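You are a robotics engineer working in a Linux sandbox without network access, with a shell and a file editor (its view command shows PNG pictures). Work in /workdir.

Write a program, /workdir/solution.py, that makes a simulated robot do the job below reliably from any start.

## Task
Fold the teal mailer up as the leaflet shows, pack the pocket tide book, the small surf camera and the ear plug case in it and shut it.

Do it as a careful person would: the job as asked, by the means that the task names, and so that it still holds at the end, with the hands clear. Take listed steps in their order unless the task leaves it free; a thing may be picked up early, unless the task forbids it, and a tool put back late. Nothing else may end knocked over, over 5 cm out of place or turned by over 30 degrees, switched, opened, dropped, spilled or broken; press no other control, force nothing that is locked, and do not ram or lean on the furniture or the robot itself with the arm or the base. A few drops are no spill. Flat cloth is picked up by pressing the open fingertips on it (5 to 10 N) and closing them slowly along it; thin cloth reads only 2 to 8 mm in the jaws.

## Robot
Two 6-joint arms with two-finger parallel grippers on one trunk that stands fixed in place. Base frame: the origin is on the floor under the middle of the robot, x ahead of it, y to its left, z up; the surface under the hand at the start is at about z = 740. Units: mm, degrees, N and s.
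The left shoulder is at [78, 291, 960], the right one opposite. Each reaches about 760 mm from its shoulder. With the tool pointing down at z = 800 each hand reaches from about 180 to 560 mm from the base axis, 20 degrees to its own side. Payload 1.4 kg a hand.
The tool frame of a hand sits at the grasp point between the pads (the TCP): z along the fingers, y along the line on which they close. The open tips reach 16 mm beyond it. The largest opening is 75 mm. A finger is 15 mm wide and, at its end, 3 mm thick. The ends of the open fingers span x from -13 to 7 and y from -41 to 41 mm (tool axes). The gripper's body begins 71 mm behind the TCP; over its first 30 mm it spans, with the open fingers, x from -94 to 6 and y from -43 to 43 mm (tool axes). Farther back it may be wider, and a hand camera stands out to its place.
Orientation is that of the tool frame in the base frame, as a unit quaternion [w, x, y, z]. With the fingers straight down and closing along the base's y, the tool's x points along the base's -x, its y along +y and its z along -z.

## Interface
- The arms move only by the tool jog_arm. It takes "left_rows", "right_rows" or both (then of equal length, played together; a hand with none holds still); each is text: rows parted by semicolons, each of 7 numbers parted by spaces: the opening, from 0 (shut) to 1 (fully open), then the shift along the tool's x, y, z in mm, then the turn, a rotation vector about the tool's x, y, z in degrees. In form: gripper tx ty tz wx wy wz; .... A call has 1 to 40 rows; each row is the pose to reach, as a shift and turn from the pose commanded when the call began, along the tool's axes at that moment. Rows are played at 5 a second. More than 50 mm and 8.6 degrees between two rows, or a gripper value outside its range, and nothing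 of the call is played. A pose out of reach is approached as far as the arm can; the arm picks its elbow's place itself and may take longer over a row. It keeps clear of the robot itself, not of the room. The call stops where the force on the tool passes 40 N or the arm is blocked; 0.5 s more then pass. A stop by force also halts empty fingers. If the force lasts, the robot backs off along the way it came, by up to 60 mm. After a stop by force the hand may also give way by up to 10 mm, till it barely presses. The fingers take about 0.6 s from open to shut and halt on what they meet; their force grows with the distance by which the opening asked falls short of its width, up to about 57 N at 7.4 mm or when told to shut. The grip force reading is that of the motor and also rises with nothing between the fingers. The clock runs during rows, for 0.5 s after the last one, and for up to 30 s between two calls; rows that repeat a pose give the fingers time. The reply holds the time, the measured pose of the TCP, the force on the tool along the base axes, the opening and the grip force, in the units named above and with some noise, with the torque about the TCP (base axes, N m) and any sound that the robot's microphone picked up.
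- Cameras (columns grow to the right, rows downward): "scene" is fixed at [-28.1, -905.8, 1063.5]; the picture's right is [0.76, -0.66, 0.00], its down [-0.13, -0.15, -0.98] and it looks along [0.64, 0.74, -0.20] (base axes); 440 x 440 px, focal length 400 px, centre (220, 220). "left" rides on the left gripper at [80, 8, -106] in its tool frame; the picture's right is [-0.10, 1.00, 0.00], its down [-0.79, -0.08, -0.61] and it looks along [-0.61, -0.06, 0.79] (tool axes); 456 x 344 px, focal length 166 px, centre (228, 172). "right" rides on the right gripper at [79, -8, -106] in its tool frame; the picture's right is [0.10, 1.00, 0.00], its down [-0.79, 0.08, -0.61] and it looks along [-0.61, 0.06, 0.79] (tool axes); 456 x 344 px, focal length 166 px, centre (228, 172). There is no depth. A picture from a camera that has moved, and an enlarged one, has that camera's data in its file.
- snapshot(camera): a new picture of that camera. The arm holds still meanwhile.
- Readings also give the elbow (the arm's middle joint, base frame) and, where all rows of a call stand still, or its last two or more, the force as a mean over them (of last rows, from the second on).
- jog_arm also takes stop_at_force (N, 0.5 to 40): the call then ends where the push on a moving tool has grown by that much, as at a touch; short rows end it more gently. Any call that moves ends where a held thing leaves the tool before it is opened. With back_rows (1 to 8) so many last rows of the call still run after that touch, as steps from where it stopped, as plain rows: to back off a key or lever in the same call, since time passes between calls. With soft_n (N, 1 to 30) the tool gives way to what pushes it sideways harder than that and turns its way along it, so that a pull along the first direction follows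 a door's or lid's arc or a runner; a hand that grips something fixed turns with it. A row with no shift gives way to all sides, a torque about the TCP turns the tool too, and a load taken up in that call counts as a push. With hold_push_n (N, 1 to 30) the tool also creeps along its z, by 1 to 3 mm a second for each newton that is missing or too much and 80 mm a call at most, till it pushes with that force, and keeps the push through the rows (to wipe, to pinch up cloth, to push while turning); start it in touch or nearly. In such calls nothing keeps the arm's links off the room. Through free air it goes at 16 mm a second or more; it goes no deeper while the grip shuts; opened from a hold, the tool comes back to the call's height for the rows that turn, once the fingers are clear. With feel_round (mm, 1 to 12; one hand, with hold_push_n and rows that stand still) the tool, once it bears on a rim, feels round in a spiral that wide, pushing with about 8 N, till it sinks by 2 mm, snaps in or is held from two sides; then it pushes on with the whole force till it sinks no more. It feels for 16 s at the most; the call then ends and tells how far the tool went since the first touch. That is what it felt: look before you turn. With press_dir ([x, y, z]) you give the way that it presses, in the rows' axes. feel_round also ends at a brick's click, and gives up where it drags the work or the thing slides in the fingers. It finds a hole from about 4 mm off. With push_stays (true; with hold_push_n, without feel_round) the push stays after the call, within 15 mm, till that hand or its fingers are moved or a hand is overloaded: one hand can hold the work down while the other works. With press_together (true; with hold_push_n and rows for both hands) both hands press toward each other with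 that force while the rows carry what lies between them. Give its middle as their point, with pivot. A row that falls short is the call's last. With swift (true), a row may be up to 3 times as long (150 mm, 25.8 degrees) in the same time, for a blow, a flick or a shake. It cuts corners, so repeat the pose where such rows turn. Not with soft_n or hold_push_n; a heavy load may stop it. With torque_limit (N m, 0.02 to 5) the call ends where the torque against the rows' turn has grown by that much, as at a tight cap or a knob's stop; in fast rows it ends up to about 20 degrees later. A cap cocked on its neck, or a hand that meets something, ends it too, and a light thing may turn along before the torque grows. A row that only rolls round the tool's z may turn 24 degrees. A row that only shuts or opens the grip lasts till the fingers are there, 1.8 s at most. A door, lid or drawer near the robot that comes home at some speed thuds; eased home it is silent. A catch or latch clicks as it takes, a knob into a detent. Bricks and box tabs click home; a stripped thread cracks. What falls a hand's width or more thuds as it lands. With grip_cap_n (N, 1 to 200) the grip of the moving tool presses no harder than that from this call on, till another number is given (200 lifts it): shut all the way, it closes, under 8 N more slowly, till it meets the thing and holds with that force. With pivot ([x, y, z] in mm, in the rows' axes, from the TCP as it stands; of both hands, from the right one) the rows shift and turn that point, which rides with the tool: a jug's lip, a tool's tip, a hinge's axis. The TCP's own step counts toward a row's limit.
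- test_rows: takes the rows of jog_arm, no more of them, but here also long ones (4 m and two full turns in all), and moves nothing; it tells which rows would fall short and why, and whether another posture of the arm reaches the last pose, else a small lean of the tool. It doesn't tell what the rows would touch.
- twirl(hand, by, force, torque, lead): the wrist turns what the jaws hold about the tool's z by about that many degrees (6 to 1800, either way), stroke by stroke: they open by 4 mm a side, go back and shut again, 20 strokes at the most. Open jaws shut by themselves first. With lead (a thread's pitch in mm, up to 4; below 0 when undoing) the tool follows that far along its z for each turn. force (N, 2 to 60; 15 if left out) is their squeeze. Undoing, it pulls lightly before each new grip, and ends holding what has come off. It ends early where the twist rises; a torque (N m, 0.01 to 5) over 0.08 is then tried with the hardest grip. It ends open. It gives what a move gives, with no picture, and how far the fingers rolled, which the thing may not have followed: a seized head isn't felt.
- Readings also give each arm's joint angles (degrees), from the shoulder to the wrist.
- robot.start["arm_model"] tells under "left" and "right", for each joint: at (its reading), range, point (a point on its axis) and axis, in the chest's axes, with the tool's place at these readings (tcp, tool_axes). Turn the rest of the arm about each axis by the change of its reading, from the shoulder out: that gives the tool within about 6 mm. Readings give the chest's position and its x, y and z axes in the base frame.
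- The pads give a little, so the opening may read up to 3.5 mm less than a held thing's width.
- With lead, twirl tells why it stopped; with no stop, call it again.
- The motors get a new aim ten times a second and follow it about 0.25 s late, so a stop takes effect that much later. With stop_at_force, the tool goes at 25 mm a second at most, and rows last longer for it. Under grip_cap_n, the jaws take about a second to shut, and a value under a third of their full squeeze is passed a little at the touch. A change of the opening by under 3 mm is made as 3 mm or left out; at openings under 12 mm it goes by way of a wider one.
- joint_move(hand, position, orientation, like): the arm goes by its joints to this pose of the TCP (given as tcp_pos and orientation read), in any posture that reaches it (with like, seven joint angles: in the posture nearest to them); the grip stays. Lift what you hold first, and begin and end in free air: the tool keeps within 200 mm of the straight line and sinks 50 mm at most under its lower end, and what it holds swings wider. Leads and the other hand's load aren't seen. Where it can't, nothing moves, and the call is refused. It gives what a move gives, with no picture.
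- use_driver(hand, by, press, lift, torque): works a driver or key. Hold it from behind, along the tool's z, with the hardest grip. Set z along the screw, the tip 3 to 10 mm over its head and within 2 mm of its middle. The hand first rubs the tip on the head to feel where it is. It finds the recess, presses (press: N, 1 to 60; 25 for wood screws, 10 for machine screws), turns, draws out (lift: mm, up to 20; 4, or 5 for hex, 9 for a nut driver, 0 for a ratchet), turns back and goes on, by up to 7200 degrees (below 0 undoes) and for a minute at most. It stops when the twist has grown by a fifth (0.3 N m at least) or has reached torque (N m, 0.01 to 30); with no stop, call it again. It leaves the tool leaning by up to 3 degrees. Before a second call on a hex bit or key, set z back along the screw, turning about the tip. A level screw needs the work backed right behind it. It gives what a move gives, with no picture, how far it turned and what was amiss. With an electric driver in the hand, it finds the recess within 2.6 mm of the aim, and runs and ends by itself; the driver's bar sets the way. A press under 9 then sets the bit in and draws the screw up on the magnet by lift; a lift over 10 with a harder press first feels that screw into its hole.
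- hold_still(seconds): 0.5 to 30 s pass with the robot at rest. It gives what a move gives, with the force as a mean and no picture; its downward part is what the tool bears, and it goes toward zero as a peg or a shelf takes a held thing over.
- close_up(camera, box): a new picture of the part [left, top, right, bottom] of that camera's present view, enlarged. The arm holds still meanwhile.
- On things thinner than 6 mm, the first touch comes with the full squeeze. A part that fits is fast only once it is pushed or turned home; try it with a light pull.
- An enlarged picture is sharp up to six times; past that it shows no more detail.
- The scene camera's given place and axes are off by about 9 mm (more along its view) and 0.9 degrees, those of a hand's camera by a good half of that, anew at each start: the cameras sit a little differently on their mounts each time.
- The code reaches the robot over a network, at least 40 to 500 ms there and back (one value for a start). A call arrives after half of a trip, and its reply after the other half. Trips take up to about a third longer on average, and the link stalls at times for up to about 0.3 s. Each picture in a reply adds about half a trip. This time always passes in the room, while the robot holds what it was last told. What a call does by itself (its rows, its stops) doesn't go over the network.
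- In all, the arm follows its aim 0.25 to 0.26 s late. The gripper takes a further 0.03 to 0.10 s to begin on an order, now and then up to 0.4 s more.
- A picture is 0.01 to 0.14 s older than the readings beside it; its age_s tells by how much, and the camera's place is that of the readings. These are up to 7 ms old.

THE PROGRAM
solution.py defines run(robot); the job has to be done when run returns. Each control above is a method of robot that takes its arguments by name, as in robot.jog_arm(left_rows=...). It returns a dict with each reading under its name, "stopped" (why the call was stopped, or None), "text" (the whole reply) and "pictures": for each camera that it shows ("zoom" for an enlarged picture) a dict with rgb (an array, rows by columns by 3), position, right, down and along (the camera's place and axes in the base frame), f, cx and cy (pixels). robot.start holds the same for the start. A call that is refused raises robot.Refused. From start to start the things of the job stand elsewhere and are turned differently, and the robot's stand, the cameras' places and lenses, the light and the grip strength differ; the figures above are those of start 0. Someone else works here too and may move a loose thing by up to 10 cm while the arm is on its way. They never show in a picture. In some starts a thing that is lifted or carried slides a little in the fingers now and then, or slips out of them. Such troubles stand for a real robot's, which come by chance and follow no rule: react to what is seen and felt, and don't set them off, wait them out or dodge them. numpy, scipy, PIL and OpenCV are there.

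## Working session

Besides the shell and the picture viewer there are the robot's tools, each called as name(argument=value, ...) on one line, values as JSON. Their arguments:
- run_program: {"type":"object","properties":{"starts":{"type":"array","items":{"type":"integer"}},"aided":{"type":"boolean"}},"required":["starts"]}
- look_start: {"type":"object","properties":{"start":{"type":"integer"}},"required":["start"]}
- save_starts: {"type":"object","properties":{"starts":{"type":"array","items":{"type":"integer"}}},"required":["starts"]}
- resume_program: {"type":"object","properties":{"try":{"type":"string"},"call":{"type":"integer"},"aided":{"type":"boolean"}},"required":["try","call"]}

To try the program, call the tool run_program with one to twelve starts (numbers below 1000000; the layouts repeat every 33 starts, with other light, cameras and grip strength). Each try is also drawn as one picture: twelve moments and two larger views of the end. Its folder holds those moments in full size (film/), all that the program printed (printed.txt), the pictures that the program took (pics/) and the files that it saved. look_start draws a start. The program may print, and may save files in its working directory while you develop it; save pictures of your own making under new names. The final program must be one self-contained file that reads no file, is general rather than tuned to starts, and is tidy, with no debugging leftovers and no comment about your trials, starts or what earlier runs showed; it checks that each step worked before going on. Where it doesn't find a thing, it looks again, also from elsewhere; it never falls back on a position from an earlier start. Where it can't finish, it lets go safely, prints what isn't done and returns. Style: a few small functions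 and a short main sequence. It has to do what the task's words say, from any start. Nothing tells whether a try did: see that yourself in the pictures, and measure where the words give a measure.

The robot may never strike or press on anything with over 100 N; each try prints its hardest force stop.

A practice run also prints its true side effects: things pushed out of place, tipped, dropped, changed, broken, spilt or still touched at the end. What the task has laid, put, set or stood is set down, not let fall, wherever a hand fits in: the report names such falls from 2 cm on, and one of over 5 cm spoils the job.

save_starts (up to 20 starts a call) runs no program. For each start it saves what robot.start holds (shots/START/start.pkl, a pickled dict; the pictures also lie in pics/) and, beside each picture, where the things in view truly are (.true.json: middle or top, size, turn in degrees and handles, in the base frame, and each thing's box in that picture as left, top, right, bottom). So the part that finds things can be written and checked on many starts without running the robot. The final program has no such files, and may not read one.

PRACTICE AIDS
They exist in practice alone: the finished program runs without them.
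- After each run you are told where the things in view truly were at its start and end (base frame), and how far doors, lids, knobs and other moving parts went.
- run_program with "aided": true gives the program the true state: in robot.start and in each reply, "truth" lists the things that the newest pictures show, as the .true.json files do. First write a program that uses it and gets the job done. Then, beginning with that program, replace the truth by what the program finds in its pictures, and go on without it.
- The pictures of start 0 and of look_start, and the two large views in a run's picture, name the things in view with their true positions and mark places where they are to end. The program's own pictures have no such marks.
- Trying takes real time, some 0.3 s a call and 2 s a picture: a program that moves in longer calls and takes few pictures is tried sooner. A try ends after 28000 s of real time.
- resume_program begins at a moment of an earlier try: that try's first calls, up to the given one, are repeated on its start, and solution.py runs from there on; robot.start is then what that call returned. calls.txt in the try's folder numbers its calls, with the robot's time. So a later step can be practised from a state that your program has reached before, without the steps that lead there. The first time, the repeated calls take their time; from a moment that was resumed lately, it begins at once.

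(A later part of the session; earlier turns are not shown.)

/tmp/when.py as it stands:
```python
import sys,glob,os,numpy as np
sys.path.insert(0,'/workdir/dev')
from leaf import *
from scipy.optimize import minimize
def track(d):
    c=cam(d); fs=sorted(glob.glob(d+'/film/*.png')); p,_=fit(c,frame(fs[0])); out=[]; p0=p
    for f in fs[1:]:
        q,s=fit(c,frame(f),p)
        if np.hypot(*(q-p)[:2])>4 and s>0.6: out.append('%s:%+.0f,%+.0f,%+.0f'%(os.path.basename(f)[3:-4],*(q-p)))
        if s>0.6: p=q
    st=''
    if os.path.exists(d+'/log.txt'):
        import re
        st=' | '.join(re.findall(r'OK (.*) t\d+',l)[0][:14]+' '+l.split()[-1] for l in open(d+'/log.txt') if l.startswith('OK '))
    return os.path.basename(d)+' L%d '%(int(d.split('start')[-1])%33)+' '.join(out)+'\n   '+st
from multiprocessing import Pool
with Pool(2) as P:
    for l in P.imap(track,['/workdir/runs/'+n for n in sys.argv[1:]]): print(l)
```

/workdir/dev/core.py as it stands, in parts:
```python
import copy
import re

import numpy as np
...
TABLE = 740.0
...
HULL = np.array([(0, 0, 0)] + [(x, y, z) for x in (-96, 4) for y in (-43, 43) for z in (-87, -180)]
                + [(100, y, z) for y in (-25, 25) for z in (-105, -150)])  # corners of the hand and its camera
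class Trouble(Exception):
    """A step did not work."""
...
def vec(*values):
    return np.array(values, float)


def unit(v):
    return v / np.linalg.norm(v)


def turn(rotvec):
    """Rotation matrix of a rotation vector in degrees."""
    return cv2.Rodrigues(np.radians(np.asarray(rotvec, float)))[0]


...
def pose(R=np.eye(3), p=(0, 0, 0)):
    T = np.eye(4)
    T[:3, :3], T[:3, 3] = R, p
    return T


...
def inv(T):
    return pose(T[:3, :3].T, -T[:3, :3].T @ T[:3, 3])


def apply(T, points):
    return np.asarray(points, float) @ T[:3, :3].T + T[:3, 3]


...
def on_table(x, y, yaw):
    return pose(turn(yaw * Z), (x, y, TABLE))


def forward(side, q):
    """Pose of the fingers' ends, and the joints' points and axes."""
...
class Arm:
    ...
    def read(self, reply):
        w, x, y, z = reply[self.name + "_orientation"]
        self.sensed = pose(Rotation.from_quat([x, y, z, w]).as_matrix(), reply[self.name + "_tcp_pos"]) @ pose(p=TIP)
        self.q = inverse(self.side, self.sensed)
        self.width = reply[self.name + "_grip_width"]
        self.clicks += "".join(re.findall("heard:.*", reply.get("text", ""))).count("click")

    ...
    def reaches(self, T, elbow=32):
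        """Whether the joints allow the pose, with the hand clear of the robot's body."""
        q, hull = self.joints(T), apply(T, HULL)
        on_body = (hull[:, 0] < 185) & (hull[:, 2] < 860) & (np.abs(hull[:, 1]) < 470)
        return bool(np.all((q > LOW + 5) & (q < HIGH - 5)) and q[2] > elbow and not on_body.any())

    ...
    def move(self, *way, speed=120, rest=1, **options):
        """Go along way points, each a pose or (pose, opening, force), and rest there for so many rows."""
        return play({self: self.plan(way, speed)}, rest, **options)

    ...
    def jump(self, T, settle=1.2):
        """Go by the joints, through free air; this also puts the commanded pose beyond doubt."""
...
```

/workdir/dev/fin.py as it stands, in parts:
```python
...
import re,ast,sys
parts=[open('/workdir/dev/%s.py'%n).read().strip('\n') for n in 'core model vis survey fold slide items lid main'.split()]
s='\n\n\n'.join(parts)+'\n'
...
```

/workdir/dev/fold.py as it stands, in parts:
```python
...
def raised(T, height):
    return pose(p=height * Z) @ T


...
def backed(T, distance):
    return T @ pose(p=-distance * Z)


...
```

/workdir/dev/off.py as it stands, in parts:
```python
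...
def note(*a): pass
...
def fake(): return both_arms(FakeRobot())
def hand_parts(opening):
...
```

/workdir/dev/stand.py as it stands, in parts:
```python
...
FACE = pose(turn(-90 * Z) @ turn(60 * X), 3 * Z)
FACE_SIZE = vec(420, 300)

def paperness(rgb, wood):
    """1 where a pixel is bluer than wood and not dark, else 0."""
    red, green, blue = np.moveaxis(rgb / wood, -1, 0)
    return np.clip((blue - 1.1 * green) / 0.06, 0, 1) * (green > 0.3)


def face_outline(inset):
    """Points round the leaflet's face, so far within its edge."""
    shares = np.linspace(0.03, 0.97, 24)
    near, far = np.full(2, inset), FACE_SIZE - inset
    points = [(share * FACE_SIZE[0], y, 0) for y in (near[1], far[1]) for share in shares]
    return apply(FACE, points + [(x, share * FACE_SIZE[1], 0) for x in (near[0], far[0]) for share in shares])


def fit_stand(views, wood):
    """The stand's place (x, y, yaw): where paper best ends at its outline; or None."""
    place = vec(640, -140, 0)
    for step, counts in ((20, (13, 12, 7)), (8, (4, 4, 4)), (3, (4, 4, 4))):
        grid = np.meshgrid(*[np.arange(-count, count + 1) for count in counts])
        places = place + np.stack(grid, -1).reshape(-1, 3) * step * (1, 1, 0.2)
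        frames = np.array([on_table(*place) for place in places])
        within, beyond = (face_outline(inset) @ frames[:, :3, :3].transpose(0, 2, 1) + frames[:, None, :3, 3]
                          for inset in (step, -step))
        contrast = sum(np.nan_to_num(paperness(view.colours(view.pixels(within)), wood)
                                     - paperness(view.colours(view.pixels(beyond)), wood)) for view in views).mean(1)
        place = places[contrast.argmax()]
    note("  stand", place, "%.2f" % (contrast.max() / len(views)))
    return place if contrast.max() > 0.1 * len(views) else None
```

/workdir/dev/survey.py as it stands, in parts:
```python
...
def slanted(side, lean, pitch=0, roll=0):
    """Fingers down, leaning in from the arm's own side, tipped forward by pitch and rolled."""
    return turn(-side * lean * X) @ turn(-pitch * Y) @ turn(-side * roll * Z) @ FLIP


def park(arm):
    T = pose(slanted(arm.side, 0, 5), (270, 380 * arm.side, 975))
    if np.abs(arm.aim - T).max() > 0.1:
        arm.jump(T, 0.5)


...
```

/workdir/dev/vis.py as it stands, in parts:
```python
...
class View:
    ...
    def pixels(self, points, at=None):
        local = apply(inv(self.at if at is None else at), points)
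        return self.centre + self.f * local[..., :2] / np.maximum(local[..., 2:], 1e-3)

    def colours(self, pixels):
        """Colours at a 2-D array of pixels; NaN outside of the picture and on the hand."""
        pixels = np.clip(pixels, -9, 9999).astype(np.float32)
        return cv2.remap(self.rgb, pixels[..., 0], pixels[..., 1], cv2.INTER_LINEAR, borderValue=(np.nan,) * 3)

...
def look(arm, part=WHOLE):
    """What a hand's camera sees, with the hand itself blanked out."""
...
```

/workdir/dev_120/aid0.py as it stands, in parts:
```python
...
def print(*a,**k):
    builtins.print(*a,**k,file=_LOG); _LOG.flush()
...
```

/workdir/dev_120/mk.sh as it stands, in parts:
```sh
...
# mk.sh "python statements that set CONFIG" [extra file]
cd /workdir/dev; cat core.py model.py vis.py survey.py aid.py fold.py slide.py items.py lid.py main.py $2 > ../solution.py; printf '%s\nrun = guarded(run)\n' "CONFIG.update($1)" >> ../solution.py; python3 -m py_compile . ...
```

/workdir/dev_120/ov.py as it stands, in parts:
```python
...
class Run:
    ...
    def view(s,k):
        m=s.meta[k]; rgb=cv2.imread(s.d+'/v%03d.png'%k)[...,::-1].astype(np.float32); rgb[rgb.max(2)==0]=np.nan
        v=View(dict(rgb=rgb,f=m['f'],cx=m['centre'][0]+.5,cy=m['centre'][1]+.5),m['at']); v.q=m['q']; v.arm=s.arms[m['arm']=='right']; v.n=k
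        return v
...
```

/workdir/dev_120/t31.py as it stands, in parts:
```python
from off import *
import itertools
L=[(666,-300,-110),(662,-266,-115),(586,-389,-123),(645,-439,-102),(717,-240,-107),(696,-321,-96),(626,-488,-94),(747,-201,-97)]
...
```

View /workdir/v/a.png

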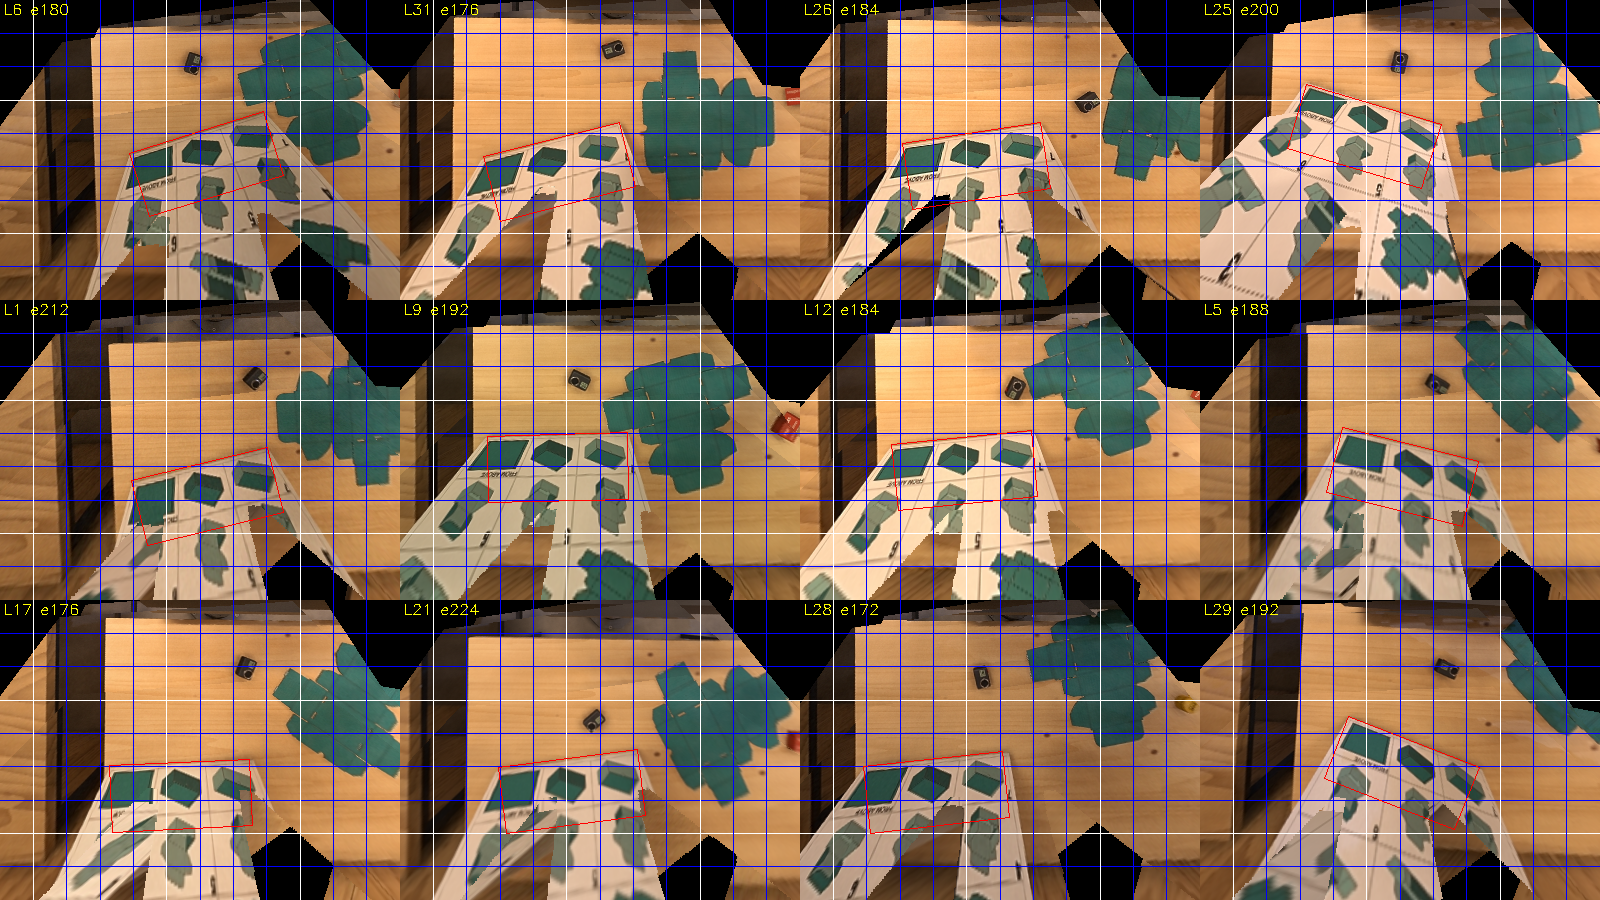

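```bash
cd /workdir/dev
cat > t54.py <<'E'
from off import *
arms=fake()
def grip(place,t,a,off,flip,depth=18):
    F=on_table(*place)@FACE
    z=turn(off*Y)@turn(-a*Z)@X      # along the foot, a toward the foot, off into the face
    y=turn(off*Y)@Z*flip
    return F@pose(np.array([np.cross(y,z),y,z]).T,(depth,t,0))
def ok(arm,T,place):
    hull=apply(T,HULL); loc=apply(inv(on_table(*place)@FACE),hull[1:])
    return arm.reaches(T,38) and hull[:,2].min()>TABLE+25
for off in (0,15,30):
  print('off',off)
  for arm in arms:
   for y in (-100,-160,-220,-280):
    row=[]
    for yaw in (-15,0,15):
        best=None
        for t in (40,70,100,130,160):
          for a in range(-45,61,15):
            for flip in (1,-1):
                x=420 if best is None else best[0]+10
                while ok(arm,grip((x,y,yaw),t,a,off,flip),(x,y,yaw)): best=(x,t,a,flip); x+=10
        row.append(str(best))
    print(' ',arm.name,y,*row)
E
python3 t54.py
```

```text
off 0
  left -100 (450, 160, 0, -1) (500, 160, 0, -1) (560, 160, 0, -1)
  left -160 None (470, 160, 0, -1) (530, 160, 0, -1)
  left -220 None (430, 160, 0, -1) (490, 160, 0, -1)
  left -280 None None (450, 160, 0, -1)
  right -100 None None None
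  right -160 None None None
  right -220 None None None
  right -280 None None (420, 40, 60, 1)
off 15
  left -100 (510, 160, -15, -1) (560, 160, -15, -1) (610, 160, -15, -1)
  left -160 (480, 160, -15, -1) (530, 160, -15, -1) (580, 160, -15, -1)
  left -220 (440, 160, -15, -1) (490, 160, -15, -1) (540, 160, -15, -1)
  left -280 None (440, 160, -15, -1) (490, 160, -15, -1)
  right -100 None None None
  right -160 None None (420, 40, 45, 1)
  right -220 None None (520, 130, 0, -1)
  right -280 None (460, 40, 45, 1) (620, 160, -15, -1)
off 30
  left -100 (560, 160, -15, -1) (600, 160, -15, -1) (630, 160, -15, -1)
  left -160 (530, 160, -15, -1) (570, 160, -15, -1) (600, 160, -15, -1)
  left -220 (480, 160, -15, -1) (520, 160, -15, -1) (560, 160, -15, -1)
  left -280 (430, 160, -15, -1) (470, 160, -15, -1) (500, 160, -15, -1)
  right -100 None None (590, 160, -15, -1)
  right -160 None (450, 40, 45, 1) (620, 160, -15, -1)
  right -220 (440, 40, 45, 1) (610, 160, -15, -1) (650, 160, -15, -1)
  right -280 (490, 100, 15, 1) (630, 160, -15, -1) (670, 160, -15, -1)
```

```bash
cd /workdir/dev
cat > t54.py <<'E'
from off import *
arms=fake()
def grip(place,t,a,off,flip,depth=28):
    F=on_table(*place)@FACE
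    z=turn(off*Y)@turn(-a*Z)@X      # along the foot, a toward the foot, off into the face
    y=turn(off*Y)@Z*flip
    return F@pose(np.array([np.cross(y,z),y,z]).T,(depth,t,0))
def ok(arm,T):
    return apply(T,HULL)[:,2].min()>TABLE+85 and arm.reaches(T,36) and arm.reaches(backed(T,55),36)
def least(arm,place):
    for off in range(0,46,5):
        s=[(t,a,f) for t in (160,200,240,270) for a in (-30,-15,0,15,30) for f in (1,-1) if ok(arm,grip(place,t,a,off,f))]
        if s: return off,s[:4]
for p in [(435,-109,17),(466,-242,14),(468,-178,9),(475,-177,-17),(491,-205,6),(500,-219,1),(542,-97,14),(584,-65,-14),(590,-109,5),(580,-180,5),(570,-242,5),(560,-220,10),(600,-65,0)]:
    print(p,*[(a.name,least(a,p)) for a in arms])
E
python3 t54.py
```

```text
(435, -109, 17) ('left', (0, [(160, 30, -1), (200, 15, -1), (240, 0, -1), (240, 15, -1)])) ('right', (35, [(200, 0, -1), (240, -15, -1), (240, 0, -1), (270, -15, -1)]))
(466, -242, 14) ('left', (5, [(240, -15, -1)])) ('right', (20, [(200, 0, -1)]))
(468, -178, 9) ('left', (0, [(270, -15, -1)])) ('right', (30, [(160, 15, 1)]))
(475, -177, -17) ('left', (35, [(270, -30, -1)])) ('right', None)
(491, -205, 6) ('left', (15, [(240, -15, -1)])) ('right', (30, [(160, 15, 1)]))
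(500, -219, 1) ('left', (40, [(240, -30, -1)])) ('right', (35, [(200, 0, -1), (240, -15, -1), (270, -15, -1)]))
(542, -97, 14) ('left', (5, [(240, -15, -1), (270, -30, -1)])) ('right', (30, [(270, -30, -1)]))
(584, -65, -14) ('left', (45, [(200, -15, -1), (240, -30, -1)])) ('right', None)
(590, -109, 5) ('left', (40, [(240, -30, -1)])) ('right', (45, [(200, -15, -1), (240, -30, -1), (270, -30, -1)]))
(580, -180, 5) ('left', None) ('right', (35, [(240, -15, -1), (270, -30, -1)]))
(570, -242, 5) ('left', None) ('right', (25, [(240, -15, -1)]))
(560, -220, 10) ('left', None) ('right', (25, [(240, -15, -1), (270, -15, -1)]))
(600, -65, 0) ('left', (40, [(240, -30, -1)])) ('right', None)
```

```bash
cd /workdir/dev; cat > t54.py <<'E'
from off import *
arms=fake()
def grip(place,t,a,off,roll,depth=28):
    F=on_table(*place)@FACE
    z=turn(off*Y)@turn(-a*Z)@X      # along the foot, a toward the foot, off into the face
    y=turn(off*Y)@Z
    return F@pose(np.array([np.cross(y,z),y,z]).T@turn(roll*Z),(depth,t,0))
H=np.concatenate([p for p in hand_parts(50)]); H=np.concatenate([H,(H[:,None]+H[None,-16:]).reshape(-1,3)/2])
def clear(T):
    h=apply(T,H); return h[:,2].min()>TABLE+10 and not ((h[:,0]>385)&(h[:,0]<525)&(h[:,1]>0)&(h[:,2]<820)).any()
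def ok(arm,T):
    return arm.reaches(T,36) and arm.reaches(backed(T,50),36) and clear(T) and clear(backed(T,50))
def least(arm,place):
    for off in range(0,51,5):
        s=[(t,a,f) for t in (50,80,110) for a in (-15,0,15,30,45,60) for f in (0,180,90) if ok(arm,grip(place,t,a,off,f))]
        if s: return off,s[:3]
for p in [(435,-109,17),(466,-242,14),(468,-178,9),(475,-177,-17),(491,-205,6),(500,-219,1),(542,-97,14),(584,-65,-14),(590,-109,5),(570,-130,10),(580,-180,5),(570,-242,5),(560,-220,10),(600,-65,0)]:
    print(p,*[(a.name,least(a,p)) for a in arms])
E
python3 t54.py
```

```text
(435, -109, 17) ('left', (0, [(80, 45, 90), (110, 30, 90)])) ('right', (30, [(80, 15, 180), (110, 0, 0)]))
(466, -242, 14) ('left', (10, [(80, 15, 180), (110, 15, 90)])) ('right', (20, [(50, 30, 180), (50, 30, 90), (50, 45, 0)]))
(468, -178, 9) ('left', (5, [(110, 15, 90)])) ('right', (25, [(80, 15, 0)]))
(475, -177, -17) ('left', (25, [(110, 0, 180), (110, 0, 90)])) ('right', (45, [(50, 30, 0), (80, 15, 0)]))
(491, -205, 6) ('left', (15, [(110, 0, 180)])) ('right', (25, [(80, 15, 0), (110, 0, 0)]))
(500, -219, 1) ('left', (20, [(110, 0, 180)])) ('right', (30, [(50, 30, 0), (80, 15, 0), (110, 0, 180)]))
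(542, -97, 14) ('left', (5, [(80, 15, 90)])) ('right', (40, [(110, 0, 90)]))
(584, -65, -14) ('left', (35, [(80, 0, 90)])) ('right', None)
(590, -109, 5) ('left', (30, [(110, 0, 90)])) ('right', (50, [(80, 0, 180), (110, 0, 180)]))
(570, -130, 10) ('left', (20, [(110, 0, 90)])) ('right', (40, [(110, 0, 180), (110, 0, 90)]))
(580, -180, 5) ('left', (45, [(80, 0, 90)])) ('right', (35, [(110, 0, 180)]))
(570, -242, 5) ('left', None) ('right', (30, [(80, 0, 90), (110, -15, 90), (110, 0, 180)]))
(560, -220, 10) ('left', (40, [(80, 0, 90)])) ('right', (25, [(110, 0, 180)]))
(600, -65, 0) ('left', (30, [(80, 0, 90), (110, 0, 90)])) ('right', None)
```

```bash
cd /workdir
OMP_NUM_THREADS=1 python3 /tmp/when.py 111_start31 125_start64 109_start25 125_start58 109_start26 125_start59 111_start67 132_start232 115_start39 120_start45 115_start42 115_start62 | grep -v "^ *$" | cut -c1-330 | sed 's/ | loosening.*//' ; grep -n "stroke\|TROUBLE" runs/135_start328/log.txt runs/135_start323/log.txt runs/131_start204/log.txt runs/109_start25/log.txt runs/132_start232/log.txt | cut -c1-140
```

```text
111_start31 L31 390s:+82,+64,-23
   finding the ma t95 | setting the bo t203 | setting the ca t233 | setting the ca t259 | placing the bl t348
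125_start64 L31 362s:+92,+77,-22
109_start25 L25 
   finding the ma t106 | setting the bo t146 | setting the ca t173 | setting the ca t200 | placing the bl t504
125_start58 L25 240s:+57,-113,-12
109_start26 L26 216s:+41,+34,-10 653s:+40,+1,-9
   finding the ma t86 | setting the bo t86 | setting the ca t119 | setting the ca t142 | placing the bl t187
125_start59 L26 223s:+32,+46,-8 660s:+30,+9,-6
111_start67 L1 252s:+30,-4,-8 922s:+5,+3,-2
   finding the ma t109 | setting the bo t149 | setting the ca t177 | setting the ca t203 | placing the bl t342
132_start232 L1 248s:+33,-20,-6 389s:+7,-7,-1
   finding the ma t108 | setting the bo t152 | setting the ca t182 | setting the ca t210 | placing the bl t385
115_start39 L6 251s:+68,+19,-17 564s:-9,-26,+4 744s:+30,+10,-6
   finding the ma t87 | setting the ca t124 | setting the bo t147 | setting the ca t147 | placing the bl t235
120_start45 L12 555s:+10,+7,-3 684s:+5,+1,-2
   finding the ma t101 | setting the ca t138 | setting the bo t164 | setting the ca t193 | placing the bl t288
115_start42 L9 1541s:+9,+12,-3
   finding the ma t88 | setting the ca t88 | setting the ca t188 | setting the bo t212 | placing the bl t363
115_start62 L29 826s:+6,-11,-1 1448s:-2,+8,+0
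   finding the ma t93 | setting the ca t127 | setting the bo t154 | setting the ca t179 | placing the bl t261
runs/135_start328/log.txt:71:stroke [482.4 -53.7   2.4] [400.  80.   0.]
runs/135_start328/log.txt:77:TROUBLE bring_blank stopped (right hand): the force on the tool passed its limit at 40 N (the readings are from
runs/135_start328/log.txt:105:stroke [484.3 -48.1   4.2] [400.  80.   0.]
runs/135_start323/log.txt:71:stroke [424.8 148.4 -14. ] [400.  80.  -0.]
runs/135_start323/log.txt:89:stroke [409.2 128.6 -14.4] [400.  80.   0.]
runs/131_start204/log.txt:55:stroke [316.8  39.9 -74.7] [405. 135.  -0.]
runs/131_start204/log.txt:73:stroke [380.5  91.9 -28.8] [400.  80.  -0.]
runs/131_start204/log.txt:90:stroke [387.3  61.1 -10.8] [400.  80.  -0.]
runs/109_start25/log.txt:68:stroke [484.4  92.5 100.3] [405.  135.    4.8]
runs/109_start25/log.txt:74:TROUBLE bring_blank stopped (right hand): the force on the tool passed its limit at 40 N (the readings are from 
runs/109_start25/log.txt:102:stroke [484.6  92.4 100.3] [405.  135.    4.8]
runs/109_start25/log.txt:108:TROUBLE bring_blank stopped (right hand): the force on the tool passed its limit at 40 N (the readings are from
runs/109_start25/log.txt:136:stroke [484.5  92.8 100.3] [405.  135.    4.8]
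runs/109_start25/log.txt:142:TROUBLE bring_blank stopped (right hand): the force on the tool passed its limit at 40 N (the readings are from
runs/109_start25/log.txt:170:stroke [484.4  92.7 100.3] [405.  135.    4.8]
runs/109_start25/log.txt:188:stroke [394.1 110.3  20.8] [400.  80.   0.]
runs/132_start232/log.txt:73:stroke [ 444.4  211.5 -176.6] [ 405.   135.  -126.6]
runs/132_start232/log.txt:90:stroke [ 426.8   99.5 -131.9] [410.5 126.1   0. ]
runs/132_start232/log.txt:108:stroke [422.4  83.7 -22.5] [400.  80.   0.]
runs/132_start232/log.txt:125:stroke [416.3  67.5 -10.6] [400.  80.  -0.]
```

```bash
cd /workdir/dev
python3 - <<'E'
s=open('stand.py').read()
a=s.index('def fit_stand')
s=s[:a]+'''def fit_stand(view, wood):
    """The stand's place (x, y, yaw): where paper best ends at its outline; or None."""
    place = vec(640, -140, 0)
    for step, counts in ((20, (13, 12, 8)), (8, (4, 4, 4)), (3, (4, 4, 4))):
        grid = np.meshgrid(*[np.arange(-count, count + 1) for count in counts])
        places = place + np.stack(grid, -1).reshape(-1, 3) * step * (1, 1, 0.2)
        frames = np.array([on_table(*place) for place in places])
        outlines = [face_outline(inset) @ frames[:, :3, :3].transpose(0, 2, 1) + frames[:, None, :3, 3] for inset in (step, -step)]
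        within, beyond = (paperness(view.colours(view.pixels(outline)), wood) for outline in outlines)
        contrast = np.nan_to_num(within - beyond).mean(1)
        place = places[contrast.argmax()]
    note("  stand", place, "%.2f" % contrast.max())
    return place if contrast.max() > 0.2 else None


def see_stand(arm, wood):
    """Look for the stand, if need be from several places."""
    park(arm.other)
    for pitch, y in ((24, -300), (34, -240), (14, -350)):
        arm.jump(pose(slanted(arm.side, 0, pitch), (425, y, 1015)))
        place = fit_stand(look(arm), wood)
        if place is not None:
            break
    park(arm)
    return place


def push_stand(arm, place, distance):
    """Push the left end of the stand back with the fingertips; it turns about its right end."""
    frame = on_table(*place)
    start = frame @ pose(slanted(arm.side, 0, 45), (22, -35, 40))
    near, end = (pose(p=frame[:3, 0] * ahead) @ start for ahead in (-30, distance))
    arm.move((arm.aim, 0), rest=3)
    arm.jump(raised(backed(near, 40), 50))
    arm.move(near, speed=80, rest=0)
    arm.move((end, 0, 1.5 * frame[:3, 0]), speed=35, rest=3)
    arm.move(backed(end, 25), raised(backed(end, 130), 30), rest=0)
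    park(arm)


def hooking(place, up, slant, dip):
    """Fingers in behind the left edge of the face, their straight side toward it, slanted off its plane and dipped."""
    R = turn(slant * Y) @ turn(-dip * Z) @ np.array([Z, -Y, X]).T
    return on_table(*place) @ FACE @ pose(R, (0, up, -22)) @ pose(p=42 * Z)


def pull_stand(arms, place, distance):
    """Hook the stand's left edge, with the hand that lies flattest to the face, and draw that end forward."""
    way = -on_table(*place)[:3, 0] * (distance + 18)
    for slant, up, dip, arm in itertools.product(range(10, 56, 5), (80, 100, 115), (15, 0, 30, -10), arms):
        start = hooking(place, up, slant, dip)
        end = pose(p=way) @ start
        poses = [backed(start, 75), start, end, backed(pose(p=-0.1 * way) @ end, 75)]
        hull = np.concatenate([apply(T, HULL) for T in poses])
        if all(arm.reaches(T) for T in poses) and np.all(hull[:, 2] > TABLE + np.where(hull[:, 1] > -10, 85, 15)):
            break
    else:
        raise Trouble("the leaflet is out of reach")
    note("  hook", arm.name, slant, up, dip)
    arm.move((arm.aim, 0), rest=3)
    arm.jump(raised(backed(start, 110), 110))
    arm.move(poses[0], speed=80, rest=0)
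    arm.move(start, (end, 0, 1.5 * unit(way)), speed=35, rest=3)
    arm.move(pose(p=-0.1 * way) @ end, poses[3], raised(poses[3], 110), speed=80, rest=0)
    park(arm)
'''
open('stand.py','w').write(s)
c=open('core.py').read()
if 'import itertools' not in c: open('core.py','w').write(c.replace('import copy\n','import copy\nimport itertools\n'))
E
sed -i 's/lid.py main.py/lid.py stand.py main.py/' mk.sh; sed -i 's/items lid main/items lid stand main/' fin.py; sed -i 's/FACE_SIZE = vec(420, 300)/FACE_SIZE = vec(420, 305)/' stand.py
grep -n "def backed" -A2 fold.py
cat > t55.py <<'E'
from off import *
import off
arms=fake()
off.note=lambda *a: print(*a,end='')
class Done(Exception): pass
def stop(*a,**k): raise Done
for a in arms: a.move=stop
for p,d in [((572,-100,0),135),((590,-110,-3),150),((555,-235,3),90),((565,-170,-4),100),((560,-190,-28),85),((540,-185,-25),65),((565,-200,-4),75),((565,-215,-7),65),((620,-100,4),80),((595,-93,-7),120),((625,-175,-7),160),((600,-70,-16),20),((480,-110,10),45)]:
    print(p,end=' ')
    try: pull_stand(arms,p,d)
    except Done: print()
    except Trouble as e: print(e)
E
python3 t55.py
```

```text
69:def backed(T, distance):
70-    return T @ pose(p=-distance * Z)
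71-
(572, -100, 0) the leaflet is out of reach
(590, -110, -3) the leaflet is out of reach
(555, -235, 3)   hook right 35 115 -10
(565, -170, -4) the leaflet is out of reach
(560, -190, -28) the leaflet is out of reach
(540, -185, -25) the leaflet is out of reach
(565, -200, -4)   hook right 50 100 0
(565, -215, -7)   hook right 50 100 0
(620, -100, 4) the leaflet is out of reach
(595, -93, -7) the leaflet is out of reach
(625, -175, -7) the leaflet is out of reach
(600, -70, -16) the leaflet is out of reach
(480, -110, 10) the leaflet is out of reach
```

```bash
cd /workdir/dev; cat > t56.py <<'E'
from off import *
arms=fake()
def hook(place,up,slant,dip,roll,ins=42):
    R=turn(slant*Y)@turn(-dip*Z)@np.array([Z,-Y,X]).T@turn(roll*Z)
    return on_table(*place)@FACE@pose(R,(0,up,-22))@pose(p=ins*Z)
def search(arm,place,d,rolls):
    way=-on_table(*place)[:3,0]*(d+18)
    for slant in range(10,66,5):
        out=[]
        for up,dip,roll in itertools.product((80,120,160,200,240),(15,0,-15,-30),rolls):
            s=hook(place,up,slant,dip,roll); e=pose(p=way)@s; P=[s,backed(s,75),e,backed(e,75)]
            h=np.concatenate([apply(T,HULL) for T in P])
            if np.all(h[:,2]>TABLE+np.where(h[:,1]>-10,85,15)) and all(arm.reaches(T) for T in P): out.append((up,dip,roll))
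        if out: return slant,out[:3]
for p,d in [((572,-100,0),135),((590,-110,-3),150),((555,-235,3),90),((565,-170,-4),100),((560,-190,-28),85),((540,-185,-25),65),((565,-200,-4),75),((565,-215,-7),65),((620,-100,4),80),((595,-93,-7),120),((625,-175,-7),160),((600,-70,-16),20),((480,-110,10),45)]:
    print(p,*[(a.name[0],search(a,p,d,(0,))) for a in arms],'\n      ',*[(a.name[0],search(a,p,d,(-90,90,180))) for a in arms])
E
python3 t56.py
```

```text
(572, -100, 0) ('l', None) ('r', (65, [(200, -30, 0)])) 
       ('l', (35, [(160, 0, 180), (200, -15, 180)])) ('r', (55, [(240, -15, 180)]))
(590, -110, -3) ('l', None) ('r', None) 
       ('l', None) ('r', (60, [(240, -15, 180)]))
(555, -235, 3) ('l', None) ('r', (35, [(160, -15, 0), (200, -15, 0)])) 
       ('l', None) ('r', (35, [(120, 0, 90), (120, -15, 180), (160, 0, 90)]))
(565, -170, -4) ('l', None) ('r', (50, [(160, -15, 0)])) 
       ('l', None) ('r', (45, [(160, -15, 90), (200, -15, 90)]))
(560, -190, -28) ('l', None) ('r', (65, [(160, -15, 0), (200, -15, 0)])) 
       ('l', None) ('r', (60, [(200, -15, 90)]))
(540, -185, -25) ('l', None) ('r', (60, [(160, -15, 0), (200, -15, 0)])) 
       ('l', None) ('r', (60, [(160, -15, 90), (200, -15, 90), (240, -15, 90)]))
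(565, -200, -4) ('l', None) ('r', (50, [(120, 0, 0), (160, -15, 0), (200, -15, 0)])) 
       ('l', None) ('r', (40, [(240, -15, 180)]))
(565, -215, -7) ('l', None) ('r', (50, [(120, 0, 0), (160, -15, 0), (200, -15, 0)])) 
       ('l', None) ('r', (40, [(240, -15, 180)]))
(620, -100, 4) ('l', None) ('r', None) 
       ('l', None) ('r', (50, [(200, -15, 180)]))
(595, -93, -7) ('l', None) ('r', None) 
       ('l', None) ('r', (60, [(240, -30, 180)]))
(625, -175, -7) ('l', None) ('r', None) 
       ('l', None) ('r', (55, [(200, -15, 180), (240, -15, 180)]))
(600, -70, -16) ('l', None) ('r', None) 
       ('l', None) ('r', (55, [(200, -30, 180)]))
(480, -110, 10) ('l', (10, [(160, 15, 0)])) ('r', (40, [(240, -15, 0)])) 
       ('l', (10, [(200, 15, 180), (200, 0, 180), (240, 15, 180)])) ('r', (40, [(200, -15, 180), (240, -15, 90), (240, -15, 180)]))
```

```bash
cd /workdir/dev
cat smoke.py | cut -c1-200; sed -n 69,80p fold.py; sed -n 112,195p fold.py; sed -n 1,115p lid.py
```

```text
"""runs solution.py against a perfect, contact-free robot: catches errors and unreachable poses. usage: smoke.py rundir"""
import sys, os, pickle, numpy as np
things = pickle.load(open('/workdir/runs/%s/things.pkl' % sys.argv[1], 'rb'))
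start = pickle.load(open('/workdir/shots/18/start.pkl', 'rb'))
os.makedirs('/tmp/smoke', exist_ok=True); os.chdir('/tmp/smoke')
exec(open('/workdir/solution.py').read())
class Fake:
    Refused = RuntimeError
    def __init__(s):
        s.T = {n: pose(FLIP, (290, 380 * k, 940)) for n, k in (('left', 1), ('right', -1))}; s.w = {'left': 75, 'right': 75}; s.t = 0
        s.start = s.reply()
    def reply(s):
        r = dict(stopped=None, text='click', time_s=s.t, truth=things, pictures={**start['pictures'], 'zoom': start['pictures']['left']})
        for n, T in s.T.items():
            x, y, z, w = Rotation.from_matrix(T[:3, :3]).as_quat()
            r.update({n + '_orientation': [w, x, y, z], n + '_tcp_pos': T[:3, 3].tolist(), n + '_grip_width': s.w[n], n + '_wrist_force': [0, 0, 0]})
        return r
    def jog_arm(s, **k):
        for n in s.T:
            if n + '_rows' in k:
                rows = np.array([[float(v) for v in r.split()] for r in k[n + '_rows'].split(';')])
                P = [np.eye(4)] + [small(r[1:]) for r in rows]
                for a, b in zip(P, P[1:]):
                    d = inv(a) @ b
                    assert np.linalg.norm(d[:3, 3]) <= 50 and np.linalg.norm(turn_of(d[:3, :3])) <= 8.6, 'row too long'
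                s.T[n] = s.T[n] @ P[-1]; s.w[n] = rows[-1, 0] * 75; s.t += len(rows) / 5
        return s.reply()
    def joint_move(s, hand, position, orientation, like):
        s.T[hand] = pose(Rotation.from_quat(orientation[1:] + orientation[:1]).as_matrix(), position); s.t += 2; return s.reply()
    def snapshot(s, **k): return s.reply()
    close_up = hold_still = snapshot
_within = Arm.within
def within(self, T):
    U = _within(self, T); a = np.linalg.norm(turn_of(U[:3, :3].T @ T[:3, :3]))
    if a > 3: builtins.print('tilted', self.name, T[:3, 3].round(), round(a))
    return U
Arm.within = within
run(Fake())
if 'Traceback' in open('log.txt').read(): builtins.print(open('log.txt').read()[-700:])
def backed(T, distance):
    return T @ pose(p=-distance * Z)


def hold_floor(arm, station, force=14):
    """Press on the floor between the standing walls."""
    T = station.hand(arm, (-10, arm.side * 12, 4), 16, 25)
    arm.jump(station.hand(arm, (-70, arm.side * 190, 150), 22, 25))
    arm.move((raised(T, 100), 0), (raised(T, 40), 0), speed=160, rest=0)
    press(arm, T, -force * Z)


def fold_front(arm, holder, station, depth):
    """Raise the front wall in the same way, while the other hand reaches over the lid to hold the floor."""
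    over = [station.hand(holder, (-110, 170, 255), 0, 25), station.hand(holder, (-110, -10, 255), 0, 25),
            station.hand(holder, (-90, -10, 120), 0, 22), station.hand(holder, (-45, 9, 64), 0, 22)]
    holder.jump(over[0])
    holder.move((over[1], 0), *over[2:], speed=160)
    press(holder, station.hand(holder, (-45, 15, 4), 3, 22), vec(0, -2.5, -13))
    arm.jump(station.hand(arm, (30, -170, 70), 50))
    sweep(arm, station, 30, 54, [(6, 100, 0), (5, 80, 0)])
    sweep(arm, station, 30, 54, [(7, 60, 0), (12, 52, 1)], speed=30)
    sweep(arm, station, 30, 54, [(a, 50, 4) for a in range(20, 101, 10)])
    sweep(arm, station, 30, 54, [(a, a / 5 + 30, 5) for a in (110, 120, 130, 140)], 0, 60, 35)
    down = station.way(vec(0, 2, -6))
    arm.move((arm.aim, 0, down))        # from here on the push itself holds the mailer down
    holder.move(raised(holder.aim, 10), *over[:1:-1], speed=80)
    arm.move((pose(p=station.way(vec(0, 7, -depth))) @ arm.aim, 0, down), speed=20)
    arm.wait(10)
    sweep(arm, station, 30, 54, [(a, 56, 0) for a in (140, 120, 90, 60)] + [(45, 120, 0)], 0, 60)
    park(arm)
    holder.move(*over[1::-1], speed=160)


def set_mailer(arm, mailer, goal):
    """Take the front wall between the jaws, set it upright and bring the mailer to the goal."""
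    held = pose(turn((90 - 90 * arm.side) * Z) @ slanted(arm.side, 0, 10), (-25 * arm.side, -55, 38))
    grip = mailer.frame @ held
    arm.jump(raised(grip, 215) @ pose(turn(-12 * Y)))
    arm.move((raised(grip, 60), 50), speed=160, rest=0)
    arm.move((grip, 50), speed=80)
    arm.move((grip, 0), rest=3)
    arm.move(*[between(mailer.frame, goal, share) @ held for share in np.linspace(0, 1, 10)], rest=3)
    arm.move((arm.at, 30), rest=2)
    arm.move(raised(arm.aim, 70), pose(slanted(arm.side, 20, 20), apply(goal, (-150 * arm.side, -90, 170))), rest=0)


def fold_ear(arm, station, end, peak):
    """Push an ear of the front (end -1) or back (end 1) wall in, far enough past square that it stays."""
    def at(angle, force):
        c, s = np.cos(np.radians(angle)), np.sin(np.radians(angle))
        along, push = vec(-end * s, arm.side * c, 0), vec(-end * c, -arm.side * s, 0)
        late = np.clip((angle - 95) / 60, 0, 1)
        slant = (60 - 10 * late, 10, 0, 45 * late * arm.side) if end > 0 else (60, np.clip(angle / 6, 0, 14))
        root = vec(end * 54, arm.side * 87.4, np.interp(angle, (0, 90, 150), (21, 30, 24)))
        radius = np.interp(angle, (0, 80, 120), (29, 32 - 2.5 * end, 35))
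        return station.hand(arm, root + radius * along - 5 * push, *slant), 0, station.way(force * push)

    arm.bearing = np.zeros(3)
    start = station.hand(arm, (96 if end > 0 else -86, arm.side * 118, 24), 60, 14 if end > 0 else 0)
    arm.jump(raised(backed(start, 70), 30))
    arm.move((backed(start, 50), 0), start, rest=0)
    arm.move(*[at(angle, 1.5) for angle in range(-10, 91, 20)], speed=55)
    if np.linalg.norm((arm.at - arm.aim)[:3, 3]) < 11:      # else the finger is caught, and would overturn the wall
        arm.move(*[at(angle, 2) for angle in np.linspace(100, peak, 6)], speed=80)
        arm.wait(8)
        arm.move(at(140, 0), at(115, 0), speed=110, rest=0)
    arm.move(at(90, 0), at(65, 0), backed(at(65, 0)[0], 60), speed=110, rest=0)


def release_floor(arm, station):
    lift(arm, 100)
    arm.move(station.hand(arm, (-70, arm.side * 190, 150), 22, 25), speed=200, rest=0)


def erect(arm, station, end, low=False):
    """Push the front (end -1) or back (end 1) wall upright from outside; low, the hand passes under the lid's wing."""
    def at(x):
        if low:
            return station.hand(arm, (x, arm.side * 78, 32), 69, (x - 58) * 0.43)
        return station.hand(arm, (end * x, arm.side * 76, 45), 63, 18 * (end < 0))

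    start = at(92 + 4 * end)
    arm.jump(raised(backed(start, 90), 20))
    arm.move((backed(start, 70), 0), start, rest=0)
    arm.move((at(56), 0, station.way((2 if low else 1.5) * -end * X)), speed=50, rest=15)
    arm.move(start, backed(start, 90), rest=0)


def raise_side(arm, station):
    """Fold an outer side wall up against the ears."""
    get_under(arm, station, 0, 222.5)
    sweep(arm, station, 0, 90.7, [(a, 118, 1.5) for a in range(15, 91, 5)], 30, 54)
    sweep(arm, station, 0, 90.7, [(a, 120, 0) for a in (70, 50, 35)] + [(25, 130, 0), (20, 175, 0)], 30, 54, 120)


# ---------------------------------------------------------------- the lid

HINGE = vec(54.8, 0, 64.4)      # of the lid, in a station's frame


def forward_by(angle):
    """The direction of a flap that stood upright and is folded toward the front by the angle."""
    return turn(-angle * Y) @ Z


def hold_wall(arm, station, force=12):
    """Grip the side wall near its front end and press the mailer down by it."""
    T = station.hand(arm, (-28, arm.side * 87.4, 39), 0, 53)
    arm.jump(raised(T, 70))
    arm.move((raised(T, 45), 34), rest=0)
    arm.move((T, 34), (T, 0), speed=60, rest=3)
    arm.move((T, 0, -force * Z), speed=30)


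def release_wall(arm):
    arm.move(raised(arm.aim, 0), speed=40, rest=0)
    arm.move((arm.aim, 34), rest=2)
    lift(arm)


def fold_tuck(arm, station, start, peak):
    """Take the tuck flap from the side and turn it as far as the wrist rolls; the outer finger then bends it on."""
    def at(angle, opening=0, gap=0, force=0 * Z, out=0):
        crease = station.frame @ pose(turn(-angle * Y), HINGE + 104.7 * Z)
        behind = turn(max(angle - 106, 0) * Y)
        place = vec(0, arm.side * (52 + out), 42 + max(angle - 106, 0) / 8) - gap / 2 * behind @ X
        return crease @ pose(behind @ slanted(arm.side, 91 - out / 7, 0, 90), place), opening + gap, station.way(force)

    arm.jump(at(start, out=130)[0])
    arm.move(at(start, 40, out=110), at(start, 40), rest=0)
    arm.move(at(start), rest=3)
    arm.move(*[at(angle, force=1.5 * X) for angle in np.linspace(start + 10, 106, 9)], speed=100)
    arm.follow(*[at(angle, 0, 22, 3 * forward_by(205)) for angle in np.linspace(110, peak, 4)], limit=2)
    arm.wait(8)
    arm.move(at(125, 0, 22), at(106, 0, 22), at(90, 30), at(78, 36), at(78, 36, out=110), speed=100, rest=0)


def fold_wing(arm, station, peak):
    """Push a wing of the upright lid in, far enough past square that it stays."""
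    def at(angle, force):
        c, s = np.cos(np.radians(angle)), np.sin(np.radians(angle))
        along, push = vec(-s, arm.side * c, 0), vec(-c, -arm.side * s, 0)
        late = np.clip((angle - 85) / 60, 0, 1)
        slant = (62 - 4 * late, 4 + 6 * late, 0, 45 * late * arm.side)
        root = vec(HINGE[0] - 1.5 * force * c, arm.side * 79.6, 116 - angle / 20)
        radius = np.interp(angle, (10, 40, 75, 110), (40, 45, 45, 40))
        return station.hand(arm, root + radius * along - 5 * push, *slant), 0, station.way(force * (push + 0.3 * max(c, 0) * Z))

    start = station.hand(arm, (HINGE[0] + 30, arm.side * 120, 116), 62, 4)
    arm.jump(raised(backed(start, 70), 10))
    arm.move((backed(start, 50), 0), start, at(-5, 0), rest=0)
    arm.follow(*[at(angle, 3) for angle in (10, 30, 48, 64, 80, *np.linspace(100, peak, 4))], speed=80, limit=5, pushes=3)
    arm.wait(8)
    arm.move(*[at(angle, 0) for angle in (140, 115, 90, 65)], backed(at(65, 0)[0], 60), speed=110, rest=0)


def press_lid(arm, station, *way):
    """Take the fingers' ends along (angle of the lid, push) on the lid's outer face."""
    arm.move(*[(station.hand(arm, HINGE + 78 * forward_by(lid) + 2 * forward_by(lid - 90) + 45 * arm.side * Y, 50), 0,
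                station.way(push * forward_by(lid + 90))) for lid, push in way], speed=45)


def lead_tuck(arm, station, lid, tuck):
    """Pinch lid and tuck flap together and lead the flap in behind the front wall, while the other hand steadies the mailer."""
    def pinching(lid, tuck, pitch, clear, force):
        crease = HINGE + 104.7 * forward_by(lid) + 15 * arm.side * Y
        front = crease + 43 * forward_by(lid + tuck) + 2 * forward_by(lid + tuck - 90)
        out, across = forward_by(lid - 90), forward_by(pitch - 90)
        opening = min((clear + 1.5 - (front - HINGE) @ out) / (across @ out), 72)
        T = pose(turn(-pitch * Y) @ slanted(arm.side, 20, 0, 90), front + opening / 2 * across)
        return station.frame @ T, opening, station.way(force)

    def carry(*angles):
        for angle in angles:
            force = 2.9 * forward_by(angle + 90) - (2 - angle / 50) * forward_by(angle)
            arm.move(pinching(angle, 116, angle - 15, 0, force), speed=50)

    other, upright = arm.other, lid < 25
    on_wall = station.hand(other, (-25, other.side * 80, 71), 68)
    if upright:
        touch(other, on_wall, -8 * Z, above=40)
    first, opening, _ = pinching(lid, min(tuck, 88) - 15, max(lid - 35, 8), 20, 0 * Z)
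    arm.jump(raised(first, 30))
    arm.move((raised(first, 25), opening), first, rest=0)
    lid = min(lid, 40)
    closing = (85, 35, 4, 10, 0.5), (98, 28, 0, 4, 1.5), (110, 22, -4, 1, 2), (116, 17, -8, 0, 2)
    arm.move(*[pinching(lid, angle, max(lid - behind, pitch), clear, force * forward_by(192))
               for angle, behind, pitch, clear, force in closing], speed=50)
    if upright:
        carry(*np.linspace(lid + 10, 37, 3))
        other.move(raised(on_wall, 10), backed(raised(on_wall, 25), 60), speed=80, rest=0)
    carry(49, 61)
    other.jump(station.hand(other, (20, 150 * other.side, 175), 50), 0.5)
    press_lid(other, station, (40, 0), (50, 0), (60, 3), (67, 3.5))
    arm.move((backed(arm.at, 6), arm.opening + 8), speed=40, rest=2)
    arm.move(raised(backed(arm.aim, 15), 5), raised(backed(arm.aim, 70), 20), speed=60)


def shut_lid(arm, station, lid, tuck):
    """Press the lid home, once its flap is in; tell whether it went all the way down."""
    if lid < 60:
        lead_tuck(arm.other, station, lid, tuck)
    else:
        arm.jump(station.hand(arm, (20, 150 * arm.side, 175), 50), 0.5)
        press_lid(arm, station, (40, 0), (50, 0), (62, 1))
    press_lid(arm, station, (78, 4), (91, 5), (91, 9))
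    arm.wait(20)
    home = arm.at[2, 3] < TABLE + 71
    lift(arm)
    return home
```

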